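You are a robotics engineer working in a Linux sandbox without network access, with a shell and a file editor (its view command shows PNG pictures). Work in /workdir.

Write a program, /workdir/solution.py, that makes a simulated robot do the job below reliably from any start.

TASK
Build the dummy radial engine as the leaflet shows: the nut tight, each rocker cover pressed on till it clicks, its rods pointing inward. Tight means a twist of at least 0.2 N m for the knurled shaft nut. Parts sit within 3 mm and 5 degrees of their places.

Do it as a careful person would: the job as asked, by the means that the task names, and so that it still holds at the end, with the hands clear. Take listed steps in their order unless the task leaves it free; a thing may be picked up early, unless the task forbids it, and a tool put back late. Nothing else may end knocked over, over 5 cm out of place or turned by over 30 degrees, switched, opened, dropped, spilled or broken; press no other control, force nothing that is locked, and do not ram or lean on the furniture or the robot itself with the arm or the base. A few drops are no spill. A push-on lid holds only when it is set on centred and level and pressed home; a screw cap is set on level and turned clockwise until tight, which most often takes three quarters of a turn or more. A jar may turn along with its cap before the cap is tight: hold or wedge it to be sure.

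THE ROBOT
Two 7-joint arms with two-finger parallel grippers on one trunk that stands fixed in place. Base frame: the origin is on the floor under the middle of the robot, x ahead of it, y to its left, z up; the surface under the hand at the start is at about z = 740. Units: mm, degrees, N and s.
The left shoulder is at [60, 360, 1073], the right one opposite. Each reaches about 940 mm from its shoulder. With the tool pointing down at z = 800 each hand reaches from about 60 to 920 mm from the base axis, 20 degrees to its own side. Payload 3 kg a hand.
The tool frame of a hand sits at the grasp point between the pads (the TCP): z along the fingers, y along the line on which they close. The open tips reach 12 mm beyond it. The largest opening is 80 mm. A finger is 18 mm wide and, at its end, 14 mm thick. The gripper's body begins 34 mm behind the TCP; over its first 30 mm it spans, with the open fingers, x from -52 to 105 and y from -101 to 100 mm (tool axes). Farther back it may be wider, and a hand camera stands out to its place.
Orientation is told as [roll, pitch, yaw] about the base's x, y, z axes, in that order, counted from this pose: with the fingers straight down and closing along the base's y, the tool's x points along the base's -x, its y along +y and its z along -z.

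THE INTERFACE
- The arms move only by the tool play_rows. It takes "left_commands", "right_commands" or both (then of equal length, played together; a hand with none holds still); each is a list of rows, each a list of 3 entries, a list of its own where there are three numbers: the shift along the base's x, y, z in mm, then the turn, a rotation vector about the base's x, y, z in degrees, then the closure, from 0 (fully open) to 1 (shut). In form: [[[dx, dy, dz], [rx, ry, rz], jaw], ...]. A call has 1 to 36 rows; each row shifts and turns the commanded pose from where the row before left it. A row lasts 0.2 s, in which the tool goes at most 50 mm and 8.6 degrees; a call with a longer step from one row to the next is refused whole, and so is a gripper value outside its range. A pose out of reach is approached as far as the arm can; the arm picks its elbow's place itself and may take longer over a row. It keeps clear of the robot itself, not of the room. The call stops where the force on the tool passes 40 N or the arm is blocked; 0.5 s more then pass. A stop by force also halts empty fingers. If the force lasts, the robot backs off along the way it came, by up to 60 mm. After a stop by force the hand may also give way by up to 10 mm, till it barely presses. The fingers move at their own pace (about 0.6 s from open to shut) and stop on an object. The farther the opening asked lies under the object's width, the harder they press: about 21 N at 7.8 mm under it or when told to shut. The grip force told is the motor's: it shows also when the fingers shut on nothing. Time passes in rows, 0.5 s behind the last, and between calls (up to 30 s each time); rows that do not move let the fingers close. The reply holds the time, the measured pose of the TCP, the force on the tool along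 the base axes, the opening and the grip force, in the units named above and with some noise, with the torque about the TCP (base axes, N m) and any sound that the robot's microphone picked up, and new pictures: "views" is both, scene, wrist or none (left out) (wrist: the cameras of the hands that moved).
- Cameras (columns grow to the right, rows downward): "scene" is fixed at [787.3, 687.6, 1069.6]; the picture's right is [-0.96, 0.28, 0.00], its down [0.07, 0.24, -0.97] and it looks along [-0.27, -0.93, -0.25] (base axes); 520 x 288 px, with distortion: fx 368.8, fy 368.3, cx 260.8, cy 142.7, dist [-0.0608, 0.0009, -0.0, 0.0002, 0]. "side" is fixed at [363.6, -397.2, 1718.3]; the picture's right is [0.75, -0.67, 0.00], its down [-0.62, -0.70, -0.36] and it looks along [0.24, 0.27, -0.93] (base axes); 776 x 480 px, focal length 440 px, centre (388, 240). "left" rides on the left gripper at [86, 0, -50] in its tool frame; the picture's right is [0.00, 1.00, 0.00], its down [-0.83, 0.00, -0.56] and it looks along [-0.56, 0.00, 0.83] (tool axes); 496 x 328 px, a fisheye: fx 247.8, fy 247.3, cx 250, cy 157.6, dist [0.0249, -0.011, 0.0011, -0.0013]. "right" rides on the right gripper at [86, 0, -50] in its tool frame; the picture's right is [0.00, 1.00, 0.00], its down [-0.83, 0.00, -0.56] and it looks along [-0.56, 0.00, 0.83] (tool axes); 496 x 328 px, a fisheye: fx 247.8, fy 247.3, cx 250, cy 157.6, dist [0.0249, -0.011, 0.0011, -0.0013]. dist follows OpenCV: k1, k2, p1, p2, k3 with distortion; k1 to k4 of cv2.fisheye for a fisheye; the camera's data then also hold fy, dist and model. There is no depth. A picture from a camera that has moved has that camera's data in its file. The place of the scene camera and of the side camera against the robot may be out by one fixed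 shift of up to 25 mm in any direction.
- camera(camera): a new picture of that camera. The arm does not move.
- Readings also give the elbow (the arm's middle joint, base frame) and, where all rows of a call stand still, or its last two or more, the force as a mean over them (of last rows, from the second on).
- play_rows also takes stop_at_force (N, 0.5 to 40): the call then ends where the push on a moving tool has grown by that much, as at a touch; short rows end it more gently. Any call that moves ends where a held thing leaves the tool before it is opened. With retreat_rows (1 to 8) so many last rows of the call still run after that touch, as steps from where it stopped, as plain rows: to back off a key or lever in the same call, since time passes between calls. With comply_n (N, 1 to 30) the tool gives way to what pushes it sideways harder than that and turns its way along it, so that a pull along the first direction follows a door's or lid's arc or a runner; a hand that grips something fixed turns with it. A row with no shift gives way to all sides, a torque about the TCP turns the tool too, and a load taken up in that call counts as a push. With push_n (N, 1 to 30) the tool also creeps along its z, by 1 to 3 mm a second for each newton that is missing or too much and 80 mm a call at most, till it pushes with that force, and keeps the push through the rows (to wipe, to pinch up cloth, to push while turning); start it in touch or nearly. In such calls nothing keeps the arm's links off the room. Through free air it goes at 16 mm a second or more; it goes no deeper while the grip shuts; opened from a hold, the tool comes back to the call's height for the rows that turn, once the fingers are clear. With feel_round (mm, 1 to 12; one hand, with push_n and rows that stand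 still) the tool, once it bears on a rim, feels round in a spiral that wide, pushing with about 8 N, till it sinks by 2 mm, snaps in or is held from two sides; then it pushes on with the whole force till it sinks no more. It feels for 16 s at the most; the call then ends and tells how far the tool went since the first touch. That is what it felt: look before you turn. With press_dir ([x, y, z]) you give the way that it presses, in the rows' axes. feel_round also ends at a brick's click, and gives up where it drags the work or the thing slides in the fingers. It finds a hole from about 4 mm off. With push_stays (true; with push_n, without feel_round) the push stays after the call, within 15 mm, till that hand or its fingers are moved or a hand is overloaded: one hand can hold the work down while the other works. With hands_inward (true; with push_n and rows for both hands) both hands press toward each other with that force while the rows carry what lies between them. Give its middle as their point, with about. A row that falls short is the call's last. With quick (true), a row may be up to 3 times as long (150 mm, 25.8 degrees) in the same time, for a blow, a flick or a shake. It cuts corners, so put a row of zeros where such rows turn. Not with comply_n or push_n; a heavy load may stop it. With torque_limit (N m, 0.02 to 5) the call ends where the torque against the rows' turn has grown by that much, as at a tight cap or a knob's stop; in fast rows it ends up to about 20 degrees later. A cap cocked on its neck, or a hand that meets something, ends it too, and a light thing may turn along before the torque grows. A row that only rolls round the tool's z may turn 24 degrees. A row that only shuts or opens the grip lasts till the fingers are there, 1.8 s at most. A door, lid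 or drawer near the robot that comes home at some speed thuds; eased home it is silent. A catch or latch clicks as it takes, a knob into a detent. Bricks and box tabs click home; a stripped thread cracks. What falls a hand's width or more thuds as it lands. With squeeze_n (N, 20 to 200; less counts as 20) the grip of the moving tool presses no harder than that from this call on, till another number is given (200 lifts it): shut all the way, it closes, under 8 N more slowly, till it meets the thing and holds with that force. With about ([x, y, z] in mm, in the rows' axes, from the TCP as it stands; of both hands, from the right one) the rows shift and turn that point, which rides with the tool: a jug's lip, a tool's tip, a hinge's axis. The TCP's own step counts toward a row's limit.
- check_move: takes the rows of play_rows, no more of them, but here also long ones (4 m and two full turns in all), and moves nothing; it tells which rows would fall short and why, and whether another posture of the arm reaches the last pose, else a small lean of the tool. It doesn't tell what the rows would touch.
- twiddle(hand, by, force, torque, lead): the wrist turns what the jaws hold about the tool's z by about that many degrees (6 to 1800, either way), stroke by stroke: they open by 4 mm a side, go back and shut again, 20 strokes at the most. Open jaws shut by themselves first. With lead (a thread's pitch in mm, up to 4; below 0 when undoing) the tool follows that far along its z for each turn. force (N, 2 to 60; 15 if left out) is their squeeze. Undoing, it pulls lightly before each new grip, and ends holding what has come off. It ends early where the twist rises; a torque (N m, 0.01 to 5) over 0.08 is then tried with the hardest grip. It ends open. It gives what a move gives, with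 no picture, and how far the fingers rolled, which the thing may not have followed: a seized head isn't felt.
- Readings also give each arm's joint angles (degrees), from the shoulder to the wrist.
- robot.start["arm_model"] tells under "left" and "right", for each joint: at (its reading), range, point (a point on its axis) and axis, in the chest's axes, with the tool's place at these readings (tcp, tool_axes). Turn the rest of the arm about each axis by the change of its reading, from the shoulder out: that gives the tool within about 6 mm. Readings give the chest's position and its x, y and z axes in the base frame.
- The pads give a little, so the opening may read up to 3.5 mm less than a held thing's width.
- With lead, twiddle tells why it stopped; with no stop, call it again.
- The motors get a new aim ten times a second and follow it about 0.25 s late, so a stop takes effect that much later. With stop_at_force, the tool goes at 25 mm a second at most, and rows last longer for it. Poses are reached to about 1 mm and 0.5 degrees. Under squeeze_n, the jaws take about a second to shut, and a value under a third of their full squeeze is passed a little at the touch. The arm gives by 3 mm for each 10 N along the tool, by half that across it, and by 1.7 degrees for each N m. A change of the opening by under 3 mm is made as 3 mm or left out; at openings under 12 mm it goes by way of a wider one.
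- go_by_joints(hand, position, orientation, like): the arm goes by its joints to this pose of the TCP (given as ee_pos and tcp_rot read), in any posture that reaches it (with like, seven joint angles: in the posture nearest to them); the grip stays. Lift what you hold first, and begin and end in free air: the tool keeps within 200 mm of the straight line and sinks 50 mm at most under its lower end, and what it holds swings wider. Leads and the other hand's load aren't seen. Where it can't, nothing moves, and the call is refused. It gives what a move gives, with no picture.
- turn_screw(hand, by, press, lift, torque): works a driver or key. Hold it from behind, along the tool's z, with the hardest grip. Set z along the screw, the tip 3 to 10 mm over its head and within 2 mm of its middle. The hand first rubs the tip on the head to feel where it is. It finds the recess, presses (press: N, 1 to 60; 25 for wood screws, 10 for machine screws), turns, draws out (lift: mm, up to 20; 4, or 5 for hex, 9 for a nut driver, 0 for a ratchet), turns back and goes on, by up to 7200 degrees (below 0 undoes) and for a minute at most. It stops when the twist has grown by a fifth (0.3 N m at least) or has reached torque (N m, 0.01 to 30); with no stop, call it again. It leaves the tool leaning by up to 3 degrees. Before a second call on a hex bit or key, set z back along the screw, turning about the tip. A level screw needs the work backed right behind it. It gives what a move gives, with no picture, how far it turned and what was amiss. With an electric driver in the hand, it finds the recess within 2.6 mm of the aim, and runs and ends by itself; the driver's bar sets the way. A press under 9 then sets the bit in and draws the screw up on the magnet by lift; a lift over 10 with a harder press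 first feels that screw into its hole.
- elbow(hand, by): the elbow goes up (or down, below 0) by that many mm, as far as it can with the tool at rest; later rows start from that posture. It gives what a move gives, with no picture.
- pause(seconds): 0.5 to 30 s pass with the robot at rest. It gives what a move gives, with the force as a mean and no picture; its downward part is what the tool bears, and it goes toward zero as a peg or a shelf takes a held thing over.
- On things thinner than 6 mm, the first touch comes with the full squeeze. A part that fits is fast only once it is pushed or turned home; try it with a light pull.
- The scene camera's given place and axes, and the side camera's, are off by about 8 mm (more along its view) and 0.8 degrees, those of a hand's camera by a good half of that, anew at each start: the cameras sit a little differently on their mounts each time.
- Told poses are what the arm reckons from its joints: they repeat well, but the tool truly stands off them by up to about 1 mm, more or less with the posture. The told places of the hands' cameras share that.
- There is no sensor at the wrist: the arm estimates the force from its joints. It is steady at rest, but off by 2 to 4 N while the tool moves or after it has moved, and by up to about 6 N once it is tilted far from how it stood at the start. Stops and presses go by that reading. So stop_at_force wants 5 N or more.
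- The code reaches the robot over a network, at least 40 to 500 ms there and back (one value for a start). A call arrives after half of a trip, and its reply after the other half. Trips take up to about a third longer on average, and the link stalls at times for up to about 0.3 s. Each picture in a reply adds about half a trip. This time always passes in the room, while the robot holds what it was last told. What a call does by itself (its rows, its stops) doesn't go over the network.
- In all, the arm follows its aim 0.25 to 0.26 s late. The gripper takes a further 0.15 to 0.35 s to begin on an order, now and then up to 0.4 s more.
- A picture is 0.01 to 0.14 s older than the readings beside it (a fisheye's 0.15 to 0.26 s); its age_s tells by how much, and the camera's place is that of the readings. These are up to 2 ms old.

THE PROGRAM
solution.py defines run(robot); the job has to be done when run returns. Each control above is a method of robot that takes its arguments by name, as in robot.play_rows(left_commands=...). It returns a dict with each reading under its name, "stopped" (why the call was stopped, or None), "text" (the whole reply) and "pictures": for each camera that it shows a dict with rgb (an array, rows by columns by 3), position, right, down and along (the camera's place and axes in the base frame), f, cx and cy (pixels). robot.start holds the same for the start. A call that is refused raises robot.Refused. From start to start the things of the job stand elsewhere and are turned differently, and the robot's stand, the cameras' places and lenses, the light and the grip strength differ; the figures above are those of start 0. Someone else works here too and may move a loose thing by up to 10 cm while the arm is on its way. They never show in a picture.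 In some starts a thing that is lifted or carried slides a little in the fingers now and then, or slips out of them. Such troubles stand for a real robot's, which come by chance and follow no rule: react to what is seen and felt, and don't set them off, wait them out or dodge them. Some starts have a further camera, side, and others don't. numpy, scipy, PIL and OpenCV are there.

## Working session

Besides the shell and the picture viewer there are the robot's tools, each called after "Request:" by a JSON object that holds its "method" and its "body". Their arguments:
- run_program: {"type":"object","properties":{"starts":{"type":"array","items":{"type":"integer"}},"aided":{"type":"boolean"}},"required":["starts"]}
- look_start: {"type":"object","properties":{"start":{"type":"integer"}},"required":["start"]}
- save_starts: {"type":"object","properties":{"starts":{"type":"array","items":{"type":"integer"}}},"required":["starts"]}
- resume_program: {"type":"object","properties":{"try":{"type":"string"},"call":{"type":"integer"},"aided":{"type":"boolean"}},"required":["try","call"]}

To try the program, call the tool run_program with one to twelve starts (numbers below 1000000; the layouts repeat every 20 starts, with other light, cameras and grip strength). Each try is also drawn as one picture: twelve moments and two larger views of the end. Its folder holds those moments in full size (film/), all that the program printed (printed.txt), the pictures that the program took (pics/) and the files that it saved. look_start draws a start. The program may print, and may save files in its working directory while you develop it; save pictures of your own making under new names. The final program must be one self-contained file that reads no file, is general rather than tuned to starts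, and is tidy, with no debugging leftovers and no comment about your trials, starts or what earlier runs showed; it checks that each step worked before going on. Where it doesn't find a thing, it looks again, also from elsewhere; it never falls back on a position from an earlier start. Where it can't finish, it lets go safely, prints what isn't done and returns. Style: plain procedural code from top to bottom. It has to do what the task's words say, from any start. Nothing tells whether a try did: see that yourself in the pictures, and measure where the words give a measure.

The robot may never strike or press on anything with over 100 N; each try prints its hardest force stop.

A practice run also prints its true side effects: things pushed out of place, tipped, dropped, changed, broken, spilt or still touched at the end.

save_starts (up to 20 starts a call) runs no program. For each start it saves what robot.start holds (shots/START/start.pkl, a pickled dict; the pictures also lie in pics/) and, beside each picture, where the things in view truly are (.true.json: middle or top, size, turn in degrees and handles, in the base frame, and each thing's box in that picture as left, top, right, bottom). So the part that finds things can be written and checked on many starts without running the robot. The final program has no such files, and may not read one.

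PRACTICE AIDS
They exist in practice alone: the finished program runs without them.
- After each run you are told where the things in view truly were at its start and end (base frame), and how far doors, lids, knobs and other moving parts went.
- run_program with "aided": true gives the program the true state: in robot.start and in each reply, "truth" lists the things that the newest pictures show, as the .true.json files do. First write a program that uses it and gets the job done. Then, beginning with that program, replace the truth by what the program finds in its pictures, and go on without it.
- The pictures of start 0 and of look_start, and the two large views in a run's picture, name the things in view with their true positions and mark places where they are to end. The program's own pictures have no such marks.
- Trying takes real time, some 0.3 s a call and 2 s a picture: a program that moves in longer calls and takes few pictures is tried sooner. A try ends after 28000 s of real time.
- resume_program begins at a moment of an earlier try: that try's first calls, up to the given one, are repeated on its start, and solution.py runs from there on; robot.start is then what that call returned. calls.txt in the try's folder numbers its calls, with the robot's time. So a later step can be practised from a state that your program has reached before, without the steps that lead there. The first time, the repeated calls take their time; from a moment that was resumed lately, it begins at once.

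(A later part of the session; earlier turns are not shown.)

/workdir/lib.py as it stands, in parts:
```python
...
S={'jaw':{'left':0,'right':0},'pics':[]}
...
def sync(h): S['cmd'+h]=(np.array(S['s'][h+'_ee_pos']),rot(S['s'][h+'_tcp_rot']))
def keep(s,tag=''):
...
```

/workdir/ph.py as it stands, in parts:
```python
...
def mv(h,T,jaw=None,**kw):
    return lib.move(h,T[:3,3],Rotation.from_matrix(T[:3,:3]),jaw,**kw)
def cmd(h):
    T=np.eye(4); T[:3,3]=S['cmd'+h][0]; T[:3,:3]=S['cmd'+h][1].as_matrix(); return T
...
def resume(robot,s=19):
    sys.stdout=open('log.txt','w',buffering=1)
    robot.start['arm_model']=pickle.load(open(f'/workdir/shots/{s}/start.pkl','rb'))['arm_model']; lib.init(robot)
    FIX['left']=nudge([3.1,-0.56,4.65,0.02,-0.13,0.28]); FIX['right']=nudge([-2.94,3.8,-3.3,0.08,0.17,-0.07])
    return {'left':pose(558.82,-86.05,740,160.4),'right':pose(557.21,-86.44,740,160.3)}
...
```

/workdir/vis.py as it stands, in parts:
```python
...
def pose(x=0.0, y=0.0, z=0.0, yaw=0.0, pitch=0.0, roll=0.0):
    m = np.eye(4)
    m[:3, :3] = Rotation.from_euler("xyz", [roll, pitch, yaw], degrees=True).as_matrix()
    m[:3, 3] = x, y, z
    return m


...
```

```bash
cd /workdir && ls -la && cat vis.py
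```

```text
total 120
drwxr-xr-x  8 agent agent  4096 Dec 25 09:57 .
drwxr-xr-x 22 root  root   4096 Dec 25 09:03 ..
drwxr-xr-x  2 agent agent  4096 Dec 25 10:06 __pycache__
-rw-r--r--  1 agent agent  3343 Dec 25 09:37 ba.py
-rw-r--r--  1 agent agent   324 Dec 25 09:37 cal19.pkl
-rw-r--r--  1 agent agent   324 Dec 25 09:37 cal4.pkl
-rw-r--r--  1 agent agent   324 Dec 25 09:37 cal6.pkl
-rw-r--r--  1 agent agent  1200 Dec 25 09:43 dev.py
-rw-r--r--  1 agent agent  2878 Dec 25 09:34 geo.py
-rw-r--r--  1 agent agent  4215 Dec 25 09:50 lib.py
-rw-r--r--  1 agent agent  3225 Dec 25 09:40 meas.py
-rw-r--r--  1 agent agent   617 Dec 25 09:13 mont.py
-rw-r--r--  1 agent agent   118 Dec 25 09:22 nut.pkl
-rw-r--r--  1 agent agent  3964 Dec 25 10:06 ph.py
drwxr-xr-x  2 agent agent  4096 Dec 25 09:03 pics
drwxr-xr-x 47 agent agent  4096 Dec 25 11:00 runs
drwxr-xr-x 22 agent agent  4096 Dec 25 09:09 shots
-rw-r--r--  1 agent agent  2806 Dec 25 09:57 shp.py
-rw-r--r--  1 agent agent   218 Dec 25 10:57 solution.py
drwxr-xr-x  3 agent agent  4096 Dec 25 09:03 start0
-rw-r--r--  1 agent agent   643 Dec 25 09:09 summ.py
-rw-r--r--  1 agent agent  1502 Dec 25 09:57 tmp1.py
drwxr-xr-x  2 agent agent  4096 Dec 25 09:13 v
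-rw-r--r--  1 agent agent 13059 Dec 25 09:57 vis.py
import cv2
import numpy as np
from scipy.optimize import least_squares
from scipy.spatial import ConvexHull
from scipy.spatial.transform import Rotation

TOOL_DOWN = np.diag([-1.0, 1.0, -1.0])


def pose(x=0.0, y=0.0, z=0.0, yaw=0.0, pitch=0.0, roll=0.0):
    m = np.eye(4)
    m[:3, :3] = Rotation.from_euler("xyz", [roll, pitch, yaw], degrees=True).as_matrix()
    m[:3, 3] = x, y, z
    return m


def nudge(step):
    m = np.eye(4)
    m[:3, :3] = cv2.Rodrigues(np.radians(np.asarray(step[3:], float)))[0]
    m[:3, 3] = step[:3]
    return m


def inv(m):
    return np.linalg.inv(m)


def apply(m, points):
    return np.asarray(points, float) @ m[:3, :3].T + m[:3, 3]


def yaw_of(m):
    return np.degrees(np.arctan2(m[1, 0], m[0, 0]))


def wrap(angle, period=360.0):
    return (angle + period / 2) % period - period / 2


def box(x0, x1, y0, y1, z0, z1):
    return np.array([[x, y, z] for x in (x0, x1) for y in (y0, y1) for z in (z0, z1)], float)


def lathe(profile, x=0.0, y=0.0):
    n = int(np.clip(2 * max(r for r, _ in profile), 12, 64))
    a = np.arange(n) * 2 * np.pi / n
    grow = 2 / (1 + np.cos(np.pi / n))
    return np.vstack([np.c_[x + grow * r * np.cos(a), y + grow * r * np.sin(a), np.full(n, z)] for r, z in profile])


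def arch(x0, x1, half, z0, z1, z2):
    a = np.radians([0, 30, 60, 90])
    side = [(half, z0)] + list(zip(half * np.cos(a), z1 + (z2 - z1) * np.sin(a)))
    return np.array([[x, s * y, z] for x in (x0, x1) for s in (-1, 1) for y, z in side])


def rounded(points, radius):
    a = np.radians(np.arange(0, 360, 30))
    ball = [[np.cos(b) * np.cos(c), np.cos(b) * np.sin(c), np.sin(b)] for b in a[[0, 1, 2, 3, 9, 10, 11]] for c in a]
    return (np.asarray(points, float)[:, None] + radius * np.array(ball)).reshape(-1, 3)


def shape(*pieces):
    """Edge samples of a part made of convex pieces, each given as (corner points, weight)."""
    rows, solids = [], []
    for index, (points, weight) in enumerate(pieces):
        points = np.unique(np.round(points, 6), axis=0)
        hull = ConvexHull(points)
        faces = hull.equations
        solids.append(np.unique(np.round(faces, 4), axis=0))
        for i, (corners, neighbours) in enumerate(zip(hull.simplices, hull.neighbors)):
            for k, j in enumerate(neighbours):
                if weight and j > i and faces[i, :3] @ faces[j, :3] < 0.9999:
                    a, b = points[np.delete(corners, k)]
                    length = np.linalg.norm(b - a)
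                    count = int(length / 2.5) + 1
                    for s in (np.arange(count) + 0.5) / count:
                        rows.append(np.r_[a + s * (b - a), (b - a) / length, faces[i, :3], faces[j, :3], weight * length / count, index])
    rows = np.array(rows)
    return dict(point=rows[:, :3], tangent=rows[:, 3:6], left=rows[:, 6:9], right=rows[:, 9:12], weight=rows[:, 12],
                owner=rows[:, 13], solids=solids)


def outline(part, eye):
    ray = eye - part["point"]
    ray /= np.linalg.norm(ray, axis=1, keepdims=True)
    left, right = (part["left"] * ray).sum(1) > 0, (part["right"] * ray).sum(1) > 0
    sharp = (part["left"] * part["right"]).sum(1) < 0.8
    keep = np.flatnonzero((left != right) | (left & right & sharp))
    for index, faces in enumerate(part["solids"]):
        gap = (part["point"][keep] + 0.3 * ray[keep]) @ faces[:, :3].T + faces[:, 3]
        rate = ray[keep] @ faces[:, :3].T
        reach = -gap / np.where(np.abs(rate) < 1e-9, 1e-9, rate)
        enter = np.where(rate <= -1e-9, reach, 0).max(1, initial=0)
        leave = np.where(rate > -1e-9, reach, np.inf).min(1)
        keep = keep[(enter >= leave) | (part["owner"][keep] == index)]
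    return keep


def project(view, points):
    c = (np.asarray(points, float) - view["camera"][:3, 3]) @ view["camera"][:3, :3]
    r = np.maximum(np.hypot(c[..., 0], c[..., 1]), 1e-9)
    t = np.arctan2(r, c[..., 2])
    k = view["dist"]
    t2 = np.minimum(t * t, 3.0)
    scale = t * (1 + t2 * (k[0] + t2 * (k[1] + t2 * (k[2] + t2 * k[3])))) / r
    return view["centre"] + view["focal"] * c[..., :2] * scale[..., None]


def sample(image, uv):
    flat = np.asarray(uv, np.float32).reshape(-1, 2)
    padded = np.zeros((-(-len(flat) // 1024) * 1024, 2), np.float32)
    padded[:len(flat)] = flat
    out = cv2.remap(image, padded.reshape(-1, 1024, 2), None, cv2.INTER_LINEAR)
    return out.reshape(len(padded), -1)[:len(flat)].reshape(uv.shape[:-1] + image.shape[2:])


def vivid(colours):
    return 2 * colours - colours.mean(-1, keepdims=True)


def prepare(view):
    view["soft"] = cv2.GaussianBlur(view["rgb"].astype(np.float32), (0, 0), 0.7) + 25
    tone = vivid(np.log(view["soft"]))
    gx = cv2.Sobel(tone, cv2.CV_32F, 1, 0, scale=1 / 8)
    gy = cv2.Sobel(tone, cv2.CV_32F, 0, 1, scale=1 / 8)
    xx, xy, yy = (gx * gx).sum(2), (gx * gy).sum(2), (gy * gy).sum(2)
    view["grain"] = np.dstack([xx - yy, 2 * xy]) / (xx + yy + 0.08 ** 2)[..., None]
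    view["free"] = np.ones(xx.shape, np.float32)
    return view


def seen_edges(view, part, place):
    keep = outline(part, apply(inv(place), view["camera"][:3, 3]))
    points = part["point"][keep]
    uv = project(view, apply(place, points))
    along = (project(view, apply(place, points + 0.05 * part["tangent"][keep])) - uv) / 0.05
    size = np.maximum(np.linalg.norm(along, axis=1), 1e-6)
    weight = part["weight"][keep] * size
    free = sample(view["free"], uv) > 0.9
    shown = weight[free].sum() / weight.sum()
    return points[free], uv[free], (along[:, ::-1] * [-1, 1] / size[:, None])[free], weight[free], shown


def pixel_rates(view, place, points, uv):
    return np.stack([(project(view, apply(place @ nudge(0.01 * e), points)) - uv) / 0.01 for e in np.eye(6)], -1)


def search(views, part, place, span, step=0.8):
    """Tries a grid of poses, span (mm, degrees) to either side, for the best agreement of edge directions."""
    reach = np.abs(part["point"][:, :2]).max()
    pace = np.r_[[step] * 3, [np.degrees(step / reach) * 1.5] * 3]
    axes = [np.arange(-np.ceil(s / p), np.ceil(s / p) + 1) * p for s, p in zip(span, pace)]
    grid = np.stack(np.meshgrid(*axes, indexing="ij"), -1).reshape(-1, 6).astype(np.float32)
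    score, total = np.zeros(len(grid)), 1e-9
    for view in views:
        points, uv, normal, weight, _ = seen_edges(view, part, place)
        if len(points) < 6:
            continue
        rates = pixel_rates(view, place, points, uv).astype(np.float32)
        twice = np.c_[normal[:, 0] ** 2 - normal[:, 1] ** 2, 2 * normal[:, 0] * normal[:, 1]] * weight[:, None]
        moved = uv.astype(np.float32) + (grid @ rates.reshape(-1, 6).T).reshape(len(grid), -1, 2)
        score += sample(view["grain"], moved).reshape(len(grid), -1) @ twice.ravel()
        total += weight.sum()
    best = score.argmax()
    return place @ nudge(grid[best]), score[best] / total


def edge_offsets(view, uv, normal, width):
    s = np.arange(-width - 0.75, width + 0.8, 0.25)
    profile = sample(view["soft"], uv[:, None] + s[:, None] * normal[:, None])
    profile = vivid(profile / np.maximum(profile.mean(1, keepdims=True), 1))
    slope = np.linalg.norm(profile[:, 4:] - profile[:, :-4], axis=-1)
    before, here, after = slope[:, :-2], slope[:, 1:-1], slope[:, 2:]
    s = s[3:-3]
    merit = np.where((here >= before) & (here > after) & (here > 0.035), np.sqrt(here) / (1 + (s / width) ** 2), 0)
    k = merit.argmax(1)
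    i = np.arange(len(k))
    shift = (before - after)[i, k] / np.minimum(2 * (before - 2 * here + after)[i, k], -1e-9)
    return s[k] + 0.25 * np.clip(shift, -1, 1), np.where(merit[i, k] > 0, here[i, k] / (here[i, k] + 0.1), 0)


def refine(views, part, place, slack):
    """Pulls the model's edges onto the picture's; slack is the expected error on each of the six axes."""
    slack = np.asarray(slack, float)
    moved = np.zeros(6)
    for width in (2.5, 2.0, 1.5, 1.5, 1.5):
        lhs, rhs = np.eye(6), -moved / np.maximum(slack, 1e-9)
        agree = total = 1e-9
        for view in views:
            points, uv, normal, weight, _ = seen_edges(view, part, place)
            if len(points) < 6:
                continue
            offset, strength = edge_offsets(view, uv, normal, width)
            rates = np.einsum("nk,nkj->nj", normal, pixel_rates(view, place, points, uv)) * slack
            trust = weight * strength / (1 + (offset / (0.4 * width)) ** 2)
            lhs += rates.T @ (rates * trust[:, None])
            rhs += rates.T @ (offset * trust)
            agree += weight @ (np.minimum(2 * strength, 1) * (np.abs(offset) < 0.9))
            total += weight.sum()
        step = np.linalg.solve(lhs, rhs) * slack
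        place, moved = place @ nudge(step), moved + step
    return place, agree / total if total > 1 else 0.0


CYLINDER = shape(
    (arch(-49, 8.8, 10.9, 0, 9.7, 19), 1.5), (box(-56.7, -49, -8.7, 8.7, 0.5, 7.3), 2),
    (np.vstack([box(-7, 7, -8.9, 8.9, 19, 23.8), box(-6.5, 6.5, -8.4, 8.4, 19, 24.3)]), 2),
    (np.vstack([box(-3, 3, -3, 3, 24.3, 29.1), box(-2, 2, -2, 2, 24.3, 30.1)]), 1.5),
    *[(arch(3.8 * i - 49, 3.8 * i - 47, *((14, 1.8, 11.5, 22) if i < 10 else (16, 1.8, 13, 23.6))), 1 if i == 14 else 0.15) for i in range(15)])
COVER = shape(
    (rounded(box(-6, 6, -13, 13, 2, 10), 2), 1), *[(lathe([(1.55, 12), (1.55, 12.7)], 0, y), 3) for y in (-8, 8)],
    *[(rounded([[-8, 9.3 * s, 2.5], [-43.5, 5.2 * s, 2.5]], 1.35), 0.4) for s in (-1, 1)])
CRANKCASE = shape((lathe([(37, 0), (37, 9), (33, 14)]), 1), (lathe([(20, 14), (20, 27), (19, 28)]), 1), (lathe([(4.15, 28), (4.15, 28.05)]), 6))
HOUSING = shape((lathe([(22, 0), (22, 4), (21, 10), (18.5, 16.5), (15.8, 21), (13.1, 24)]), 1), (lathe([(4.15, 24), (4.15, 24.05)]), 4))
RING = shape((lathe([(29.5, 0), (29.5, 8), (28.6, 9)]), 1), (lathe([(20.45, 9), (20.45, 9.05)]), 2))
NUT = shape((lathe([(13.3, 0), (13.3, 13.1), (12.5, 14)]), 1), (lathe([(4.15, 14), (4.15, 14.05)]), 3))


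TABLE = 740.0
DECK = 20.0
SLOT = 360 / 7
STUD_RADIUS = 87.0
PEGS = np.array([apply(pose(yaw=k * SLOT), [r, 0, DECK + 2.9]) for k in range(7) for r in (52, 80)])


def rays(view, uv):
    xy = (np.asarray(uv, float) - view["centre"]) / view["focal"]
    bent = np.maximum(np.linalg.norm(xy, axis=-1, keepdims=True), 1e-9)
    k, t = view["dist"], bent
    for _ in range(5):
        t = bent / (1 + t * t * (k[0] + t * t * (k[1] + t * t * (k[2] + t * t * k[3]))))
    return np.concatenate([xy * np.sin(t) / bent, np.cos(t)], -1) @ view["camera"][:3, :3].T


def on_level(view, uv, z):
    d, eye = rays(view, uv), view["camera"][:3, 3]
    return eye + d * (z - eye[2]) / np.minimum(d[..., 2:], -1e-3)


def dark_spots(view):
    """Centres of small dark patches in plain bright surroundings: pegs and bores."""
    level = view["rgb"][..., :2].astype(np.float32).mean(2)
    disc = cv2.getStructuringElement(cv2.MORPH_ELLIPSE, (21, 21))
    depth = 1 - level / np.maximum(cv2.morphologyEx(cv2.GaussianBlur(level, (0, 0), 1.0), cv2.MORPH_CLOSE, disc), 1)
    count, labels, stats, _ = cv2.connectedComponentsWithStats((depth > 0.35).astype(np.uint8))
    spots = []
    for i in range(1, count):
        x, y, w, h, area = stats[i]
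        if area < 5 or max(w, h) > 24 or area < 0.5 * w * h or min(x, y) < 4 or x + w + 4 > level.shape[1] or y + h + 4 > level.shape[0]:
            continue
        window = np.s_[y - 4:y + h + 4, x - 4:x + w + 4]
        away = cv2.distanceTransform((labels[window] != i).astype(np.uint8), cv2.DIST_L2, 3)
        around = level[window][(away > 2.2) & (away < 3.6)]
        if around.min() < 0.65 * np.median(around) or view["free"][window].min() < 1:
            continue
        share = np.clip(2 * depth[window] / np.percentile(depth[window][away == 0], 70) - 0.5, 0, 1) * (away < 1.5)
        rows, columns = np.mgrid[window]
        spots.append([(share * columns).sum() / share.sum(), (share * rows).sum() / share.sum()])
    return np.array(spots).reshape(-1, 2)


def plate_by_pegs(view, least=6):
    """The plate's pose that explains most dark spots as pegs, and the (peg, pixel) pairs."""
    spots = dark_spots(view)
    at = on_level(view, spots, TABLE + PEGS[0, 2])[:, :2]
    apart = np.linalg.norm(at[:, None] - at, axis=-1)
    best = None, [], []
    for i, j in zip(*np.nonzero(np.abs(apart - 28) < 3)):
        way = (at[j] - at[i]) / apart[i, j]
        place = pose(*((at[i] + at[j]) / 2 - 66 * way), TABLE, np.degrees(np.arctan2(way[1], way[0])))
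        for gate in (9, 4, 3):
            gaps = np.linalg.norm(apply(place, PEGS)[:, None, :2] - at, axis=-1)
            pegs = np.flatnonzero(gaps.min(1) < gate)
            if len(pegs) < 2:
                break
            hits = gaps.argmin(1)[pegs]
            a, b = PEGS[pegs, :2] @ [1, 1j], at[hits] @ [1, 1j]
            turn = np.angle(np.vdot(a - a.mean(), b - b.mean()))
            centre = b.mean() - a.mean() * np.exp(1j * turn)
            place = pose(centre.real, centre.imag, TABLE, np.degrees(turn))
        if len(pegs) >= max(least, len(best[1]) + 1):
            best = place, PEGS[pegs], spots[hits]
    return best
```

```bash
cd /workdir && cat ph.py && cat lib.py && cat dev.py
```

```text
import sys; sys.path.insert(0,'/workdir')
import lib
from lib import S, goj, keep, show
from dev import *
from vis import *
np.set_printoptions(linewidth=200,suppress=True,precision=2)
FIX={'left':np.eye(4),'right':np.eye(4)}
DOWN=np.diag([-1.,1,-1,1])
def tcp(h,s=None):
    s=s or S['s']; r=s[h+'_tcp_rot']; return pose(*s[h+'_ee_pos'],r[2],r[1],r[0])
def look(h,tag=''):
    s=keep(S['robot'].play_rows(**{h+'_commands':[[[0,0,0],[0,0,0],S['jaw'][h]]]},views='wrist'),tag)
    v=asview(s['pictures'][h]); v['told']=v['camera']; v['camera']=v['told']@FIX[h]; v['tcp']=tcp(h); return v
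def vec(T): return np.r_[T[:3,3],Rotation.from_matrix(T[:3,:3]).as_rotvec(degrees=True)]
def go(h,T):
    e=Rotation.from_matrix(T[:3,:3]).as_euler('xyz',degrees=True); y=e[2]
    y=wrap(y+90)-90 if h=='left' else wrap(y-75)+75
    return goj(h,T[:3,3],y,e[1],e[0])
def mv(h,T,jaw=None,**kw):
    return lib.move(h,T[:3,3],Rotation.from_matrix(T[:3,:3]),jaw,**kw)
def cmd(h):
    T=np.eye(4); T[:3,3]=S['cmd'+h][0]; T[:3,:3]=S['cmd'+h][1].as_matrix(); return T
def servo(h,T,n=3,tol=0.25):
    C=T.copy()
    for i in range(n):
        mv(h,C,still=2); E=inv(tcp(h))@T; e=vec(E); print('   err',e)
        if np.abs(e[:2]).max()<tol and np.abs(e[3:]).max()<0.35: break
        C=C@E
    return C
def calib(h,c):
    data=[]
    sg=-1 if h=='left' else 1
    for yaw,d,x,y in ((0,120,-10,70),(0,70,20,-70),(90,110,10,60),(180,70,20,-60),(180,120,-10,60),(90,70,30,-50)):
        T=pose(c[0],c[1],760+d+25,yaw*sg)@pose(x,y)
        if go(h,T) is None: continue
        v=look(h,'calib'); p,P,uv=plate_by_pegs(v)
        if p is not None: data.append((v,p,P,uv))
    p0=data[0][1]
    data=[(v,P@pose(yaw=round((yaw_of(p)-yaw_of(p0))/SLOT)*SLOT)[:3,:3].T,uv) for v,p,P,uv in data]
    f=lambda x:np.concatenate([(project(dict(v,camera=v['told']@nudge(x[:6])),apply(p0@pose(x[6],x[7],0,x[8]),P))-uv).ravel() for v,P,uv in data]+[x[:6]/[10,10,10,1,1,1]])
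    o=least_squares(f,np.zeros(9),loss='soft_l1',f_scale=0.5); FIX[h]=nudge(o.x[:6]); p=p0@pose(o.x[6],o.x[7],0,o.x[8])
    print('calib',o.x,'rms',np.sqrt((o.fun**2).mean()),len(o.fun)//2,vec(p)); return p
def plate6(v,prev):
    p,P,uv=plate_by_pegs(v,3)
    if p is None: print('no plate'); return prev
    k=round((yaw_of(p)-yaw_of(prev))/SLOT)*SLOT
    o=least_squares(lambda x:np.r_[(project(v,apply(p@nudge(x),P))-uv).ravel()/0.2,x/[5,5,1,.15,.15,5]],np.zeros(6))
    p=p@nudge(o.x)@pose(yaw=-k); print('plate',len(P),vec(inv(prev)@p),'res',np.abs(o.fun[:-6]).mean()*.2); return p
def truth(name):
    return [pose(*t['centre'][:2],740,t['yaw']) for t in S['s']['truth'] if name in t['name']]
def pick(h,part,C,G,jaw,ims,ro=0):
    go(h,C@G@pose(35,0,110)); lib.grip(h,jaw,n=1); mv(h,C@G@pose(35,0,75))
    v=look(h,'pick'); C,sc=search([v],part,C,[5,5,0,0,0,5*ro]); C,q=refine([v],part,C,[2,2,0,0,0,3*ro]); print('part',vec(C),sc,q); ims.append(draw(v,part,C))
    mv(h,C@G@pose(0,0,35)); mv(h,C@G); lib.grip(h,1.0,n=1); lib.grip(h,1.0,n=2)
    v=look(h,'held'); H,q=refine([v],part,C,[2,2,2,0.5,2,ro]); H=inv(v['tcp'])@H; print('held0',vec(G@H),q)
    mv(h,C@G@pose(0,0,140)); return H
def held(v,part,H,G,ims,ro=0):
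    W,sc=search([v],part,v['tcp']@H,[3,2,4,0,4,0],0.5); W,q=refine([v],part,W,[2,2,2,1,2,ro]); H=inv(v['tcp'])@W
    print('held',vec(G@H),sc,q); ims.append(draw(v,part,W)); return H
def resume(robot,s=19):
    sys.stdout=open('log.txt','w',buffering=1)
    robot.start['arm_model']=pickle.load(open(f'/workdir/shots/{s}/start.pkl','rb'))['arm_model']; lib.init(robot)
    FIX['left']=nudge([3.1,-0.56,4.65,0.02,-0.13,0.28]); FIX['right']=nudge([-2.94,3.8,-3.3,0.08,0.17,-0.07])
    return {'left':pose(558.82,-86.05,740,160.4),'right':pose(557.21,-86.44,740,160.3)}
def call(h,name,**kw):
    s=keep(getattr(S['robot'],name)(**kw)); show(h,s,name); print('     T',s[h+'_wrist_torque'],[l for l in s['text'].split('\n') if not l.startswith(('left_','right_','chest','clock'))]); lib.sync(h); return s
import numpy as np, pickle
from scipy.spatial.transform import Rotation as Rot
R0=np.diag([-1.,1,-1])
S={'jaw':{'left':0,'right':0},'pics':[]}
def rot(r): return Rot.from_euler('xyz',r,degrees=True)
def ypr(yaw,pitch=0,roll=0):
    return Rot.from_euler('z',yaw,degrees=True)*Rot.from_euler('y',pitch,degrees=True)*Rot.from_euler('x',roll,degrees=True)
def init(robot):
    S['robot']=robot; S['s']=robot.start; S['pics']=[]; sync('left'); sync('right')
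def sync(h): S['cmd'+h]=(np.array(S['s'][h+'_ee_pos']),rot(S['s'][h+'_tcp_rot']))
def keep(s,tag=''):
    S['s']=s
    for c,p in (s.get('pictures') or {}).items():
        p=dict(p); p['cam']=c; p['tag']=tag
        if c in('left','right'):
            p['ee']=s[c+'_ee_pos']; p['rpy']=s[c+'_tcp_rot']; p['opening']=s[c+'_opening']; p['q']=s[c+'_joint angles']
        p['truth']=s.get('truth')
        S['pics'].append(p)
    return s
def save(): pickle.dump(S['pics'],open('pics.pkl','wb'))
def show(hand,s,msg=''):
    print(hand[0],msg,s[hand+'_ee_pos'],s[hand+'_tcp_rot'],'F',s.get(hand+'_mean force',s[hand+'_force']),'op',s[hand+'_opening'],s[hand+'_grasp_force'],(s['stopped'] or '')[:90],s['clock'])
def move(hand,p,r,jaw=None,views='none',still=2,via=None,tag='',step=35,**kw):
    robot=S['robot']; s=S['s']
    if jaw is not None: S['jaw'][hand]=jaw
    jaw=S['jaw'][hand]
    if not isinstance(r,Rot): r=ypr(r)
    p0,r0=S['cmd'+hand]
    d=np.array(p)-p0; rv=(r*r0.inv()).as_rotvec(degrees=True)
    n=int(max(np.linalg.norm(d)/step,np.linalg.norm(rv)/8))+1
    rows=[[list(d/n),list(rv/n),jaw]]*n+[[[0,0,0],[0,0,0],jaw]]*still
    s=keep(robot.play_rows(**{hand+'_commands':rows},views=views,**kw),tag)
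    show(hand,s,str(np.round(p,1).tolist())+'->')
    S['cmd'+hand]=(np.array(p,float),r)
    if s['stopped'] or np.linalg.norm(np.array(s[hand+'_ee_pos'])-p)>2.5: print('  SYNC',s['text'].split('\n')[0]); sync(hand)
    return s
def grip(hand,jaw,n=5,views='none',tag='',**kw):
    S['jaw'][hand]=jaw
    s=keep(S['robot'].play_rows(**{hand+'_commands':[[[0,0,0],[0,0,0],jaw]]*n},views=views,**kw),tag)
    show(hand,s,'grip'); return s
def campose(target,dist,r):
    R=r.as_matrix()@R0
    along=R@np.array([-.5622,0,.827])
    return np.array(target)-dist*along-R@np.array([86,0,-50.])
def camto(hand,target,dist,r,tag=''):
    if not isinstance(r,Rot): r=ypr(r)
    return move(hand,campose(target,dist,r),r,views='wrist',tag=tag,still=3)
def snap(c,tag=''):
    s=keep(S['robot'].play_rows(**{c+'_commands':[[[0,0,0],[0,0,0],S['jaw'][c]]]},views='wrist'),tag); show(c,s,'snap'); return s

from scipy.optimize import least_squares
def fk(model,q):
    R=np.eye(3); t=np.zeros(3); pts=[]; axes=[]
    for p,a,d in zip(model['point'],model['axis'],np.radians(np.array(q)-model['at'])):
        p=np.array(p); a=np.array(a)/np.linalg.norm(a)
        pts.append(R@p+t); axes.append(R@a)
        K=np.array([[0,-a[2],a[1]],[a[2],0,-a[0]],[-a[1],a[0],0]])
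        Q=np.eye(3)+np.sin(d)*K+(1-np.cos(d))*K@K
        t=t+R@(p-Q@p); R=R@Q
    c=np.array([0,0,1073.])
    return R@model['tcp']+t+c, R@np.array(model['tool_axes']).T, np.array(pts)+c, np.array(axes)
def ik(hand,p,r,yaw):
    m=S['robot'].start['arm_model'][hand]; sg=1 if hand=='right' else -1
    R=r.as_matrix()@R0; lo,hi=np.array(m['range']).T
    j1=sg*np.degrees(np.arctan2(p[1]+sg*360,p[0]-60))
    q0=np.clip([j1,20,0,125,0,35,j1-sg*yaw],lo+5,hi-5)
    def res(q):
        t,Q,pts,ax=fk(m,q)
        return np.r_[t-p,200*Rot.from_matrix(Q@R.T).as_rotvec(),0.01*q[2],0.5*ax[3][2]]
    o=least_squares(res,q0,bounds=(lo+4,hi-4))
    return o.x,np.abs(o.fun[:6]).max()
def goj(hand,p,yaw,pitch=0,roll=0):
    r=ypr(yaw,pitch,roll); q,e=ik(hand,np.array(p,float),r,yaw)
    try:
        s=keep(S['robot'].go_by_joints(hand=hand,position=[float(v) for v in p],orientation=r.as_euler('xyz',degrees=True).tolist(),like=q.tolist()))
    except S['robot'].Refused as x:
        print('REFUSED',p,yaw,q.round(),e,x); return None
    show(hand,s,f'J {np.round(p,1).tolist()} {yaw:.0f}')
    S['cmd'+hand]=(np.array(p,float),r)
    return s
def camj(hand,cpos,yaw,pitch,tag=''):
    R=ypr(yaw,pitch).as_matrix()@R0
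    if goj(hand,np.array(cpos)-R@[86,0,-50.],yaw,pitch): snap(hand,tag)
import numpy as np, cv2, pickle
import vis
from vis import *
def asview(p):
    c=np.eye(4); c[:3,:3]=np.array([p['right'],p['down'],p['along']]).T; c[:3,3]=p['position']
    return prepare(dict(rgb=p['rgb'],camera=c,dist=p['dist'],centre=np.array([p['cx'],p['cy']]),focal=np.array([p['f'],p['fy']])))
def draw(view,part,place,size=300,half=None,text=''):
    pts,uv,n,w,_=seen_edges(view,part,place)
    if len(uv)<2: return np.zeros((size,size,3),np.uint8)
    c=(uv.max(0)+uv.min(0))/2; h=half or (uv.max(0)-uv.min(0)).max()/2+8; s=size/2/h
    M=np.array([[-s,0,size/2+s*c[0]],[0,-s,size/2+s*c[1]]])
    im=cv2.warpAffine((255*(view['rgb'][:,:,::-1]/255.)**0.7).astype(np.uint8),M,(size,size),flags=cv2.INTER_CUBIC)
    off,st=edge_offsets(view,uv,n,1.5)
    for q,o,t in zip(uv@M[:,:2].T+M[:,2],off,st):
        cv2.circle(im,(int(q[0]*8),int(q[1]*8)),7,(0,255,255) if t>0 and abs(o)<.9 else (255,0,255),-1,cv2.LINE_AA,3)
    if text: cv2.putText(im,text,(2,13),0,0.45,(255,255,255),1)
    return im
def sheet(ims,out,cols=5):
    ims=list(ims)
    while len(ims)%cols: ims.append(np.zeros_like(ims[0]))
    cv2.imwrite(out,np.vstack([np.hstack(ims[i:i+cols]) for i in range(0,len(ims),cols)]))
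```

```bash
cd /workdir && ls runs/013_start19 runs/014_start19 && tail -n 30 runs/014_start19/log.txt | cut -c1-220 && cat runs/014_start19/printed.txt | tail -20 | cut -c1-300; tail -5 runs/014_start19/calls.txt | cut -c1-200
```

```text
runs/013_start19:
calls.txt
film
film.png
fit.png
log.txt
pics
pics.pkl
printed.txt
solution.py

runs/014_start19:
calls.txt
film
film.png
fit.png
log.txt
pics
pics.pkl
printed.txt
solution.py
[('engine backplate', [557.0, -86.0, 787.0], -84.0)]
nut [556.97 -86.41 819.8    0.     0.     0.  ] 0.5665200680992823 0.7799983011314736
105 0.5 0.52 [1.87, 0.17, -0.6] 834.5 25.4 []
90 0.1 0.17 [0.69, -1.02, 1.8] 834.5 26.2 []
75 0.3 0.52 [0.42, 0.62, 0.27] 834.5 25.4 []
60 0.0 -0.03 [-0.53, 0.44, 0.52] 834.4 26.2 []
45 0.5 0.23 [0.87, -0.54, 1.41] 834.3 25.4 []
30 0.2 -0.22 [-0.26, 2.96, 0.39] 834.3 26.2 []
15 0.3 0.49 [0.39, 0.67, 0.83] 834.3 25.4 []
0 0.2 0.17 [1.87, 1.67, 0.9] 834.3 26.2 []
-15 0.4 0.25 [0.36, -0.17, 0.27] 834.3 25.4 []
-30 0.0 0.16 [0.38, 0.82, 0.06] 834.4 26.2 []
-45 0.4 0.27 [1.7, -0.62, 1.97] 834.5 25.4 []
-60 0.1 0.09 [0.81, 0.75, -0.73] 834.6 26.2 []
[('engine backplate', [557.0, -86.0, 787.0], -84.0)]
nut [557.06 -86.56 819.69   0.     0.     0.  ] 0.5765628593847172 0.8192822304369453
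105 0.4 0.16 [-0.9, -0.37, 0.1] 834.6 25.4 []
90 0.0 0.38 [0.18, -0.95, 1.56] 834.4 26.2 []
75 0.5 0.21 [0.33, -0.09, 0.06] 834.4 25.4 []
60 0.1 0.09 [1.19, 0.35, 0.72] 834.3 26.2 []
45 0.2 0.27 [2.31, -0.15, -0.2] 834.3 25.4 []
30 -0.1 0.06 [0.74, 1.65, 0.75] 834.3 26.2 []
15 0.3 -0.02 [2.47, 0.37, -1.05] 834.3 25.4 []
0 0.2 0.26 [3.16, -2.07, 1.3] 834.3 26.2 []
-15 0.1 0.17 [0.63, 0.23, 2.05] 834.3 25.4 []
-30 0.3 0.12 [0.39, 0.6, 1.78] 834.4 26.2 []
-45 0.2 0.15 [1.03, 1.72, -0.53] 834.5 25.4 []
-60 0.0 0.16 [0.8, 0.14, 0.75] 834.6 26.2 []
[('engine backplate', [557.0, -86.0, 787.0], -85.0)]
nut [556.93 -86.42 819.29   0.     0.     0.  ] 0.5404031143069451 0.793514380763002
345 721.6 s play_rows
346 723.2 s play_rows
347 724.9 s play_rows
348 725.9 s play_rows
349 727.3 s play_rows
```

```bash
cd /workdir && cat > solution.py <<'EOF'
import sys; sys.path.insert(0,'/workdir')
from ph import *
def run(robot):
    P=resume(robot); h='right'; S['jaw'][h]=0.5
    c=(557.2,-86.3)
    def rows(r,**kw):
        s=keep(robot.play_rows(right_commands=r,**kw)); return s
    def line(s,t): print(t,'yaw %.1f z %.1f op %.1f g %.1f T %.2f Fz %.1f'%(s['right_tcp_rot'][2],s['right_ee_pos'][2],s['right_opening'],s['right_grasp_force'],s['right_wrist_torque'][2],s['right_force'][2]),s['stopped'])
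    Z=[0,0,0]
    for sq in (20,20):
        mv(h,pose(*c,834.5,40),jaw=0.5,step=35)
        rows([[Z,Z,1.0]]*8,squeeze_n=sq); line(S['s'],'grip')
        for i in range(20):
            line(rows([[Z,[0,0,-4],1.0]]),f'sq{sq}')
        rows([[Z,Z,0.5]]); lib.sync(h); line(S['s'],'open')
    for op in (14,21):
        j=1-op/80
        mv(h,pose(*c,850,40),jaw=0.5); rows([[Z,Z,j]]); S['jaw'][h]=j; line(S['s'],'tips')
        s=rows([[Z,Z,j]]*10,push_n=30,push_stays=False); line(s,'push'); print(s['text'][:300])
        for i in range(8):
            line(rows([[Z,[0,0,-5],j]]*2,push_n=30),f'op{op}')
        lib.sync(h); mv(h,cmd(h)@pose(0,0,8)); line(S['s'],'up')
    mv(h,pose(*c,850,40),jaw=0.5)
    for sq in (200,):
        mv(h,pose(*c,834.5,40),jaw=0.5,step=35)
        rows([[Z,Z,1.0]]*8,squeeze_n=sq); line(S['s'],'grip')
        for i in range(20):
            line(rows([[Z,[0,0,-4],1.0]]),f'sq{sq}')
        rows([[Z,Z,0.5]]); lib.sync(h); line(S['s'],'open')
EOF
```

```text
(no output)
```

Request:
{"method": "resume_program", "body": {"try": "013_start19", "call": 281}}

```text
start 19: the program ran to its end; ended at 731 s after 94 calls; force stops 2, the hardest at 40 N; side effects: none; picture: runs/016_start19/film.png
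truly, at the start (base frame, mm): engine backplate middle [557.0, -86.0, 787.0], turned -84.0 degrees; finned cylinder middle [372.0, 25.0, 755.0], turned 4.0 degrees; finned cylinder middle [467.0, 69.0, 755.0], turned -19.0 degrees; finned cylinder middle [392.0, 135.0, 755.0], turned -4.0 degrees; finned cylinder middle [513.0, 131.0, 755.0], turned 7.0 degrees; finned cylinder middle [401.0, 197.0, 755.0], turned 8.0 degrees; finned cylinder middle [508.0, 237.0, 755.0], turned 27.0 degrees; finned cylinder middle [477.0, 307.0, 755.0], turned 1.0 degrees; crankcase front middle [635.0, 107.0, 754.0], turned 33.0 degrees; ignition ring middle [374.0, -94.0, 744.0], turned -55.0 degrees; gear housing middle [620.0, 266.0, 752.0], turned -169.0 degrees; rocker cover middle [402.0, -205.0, 746.0], turned -37.0 degrees; rocker cover middle [547.0, -237.0, 746.0], turned 5.0 degrees; rocker cover middle [361.0, -286.0, 746.0], turned 10.0 degrees; rocker cover middle [458.0, -275.0, 746.0], turned -32.0 degrees; rocker cover middle [412.0, -344.0, 746.0], turned 8.0 degrees
truly, at the end (base frame, mm): engine backplate middle [557.0, -86.0, 787.0], turned -84.0 degrees; finned cylinder middle [592.0, -33.0, 775.0], turned 58.0 degrees; finned cylinder middle [538.0, -26.0, 775.0], turned 109.0 degrees; finned cylinder middle [620.0, -80.0, 775.0], turned 6.0 degrees; finned cylinder middle [513.0, 131.0, 755.0], turned 7.0 degrees; finned cylinder middle [401.0, 197.0, 755.0], turned 8.0 degrees; finned cylinder middle [508.0, 237.0, 755.0], turned 27.0 degrees; finned cylinder middle [477.0, 307.0, 755.0], turned 1.0 degrees; crankcase front middle [558.0, -86.0, 782.0], turned 32.0 degrees; ignition ring middle [558.0, -86.0, 786.0], turned -56.0 degrees; gear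 housing middle [557.0, -86.0, 808.0], turned -172.0 degrees; rocker cover middle [402.0, -205.0, 746.0], turned -37.0 degrees; rocker cover middle [547.0, -237.0, 746.0], turned 5.0 degrees; rocker cover middle [361.0, -286.0, 746.0], turned 10.0 degrees; rocker cover middle [458.0, -275.0, 746.0], turned -32.0 degrees; rocker cover middle [412.0, -344.0, 746.0], turned 8.0 degrees
```

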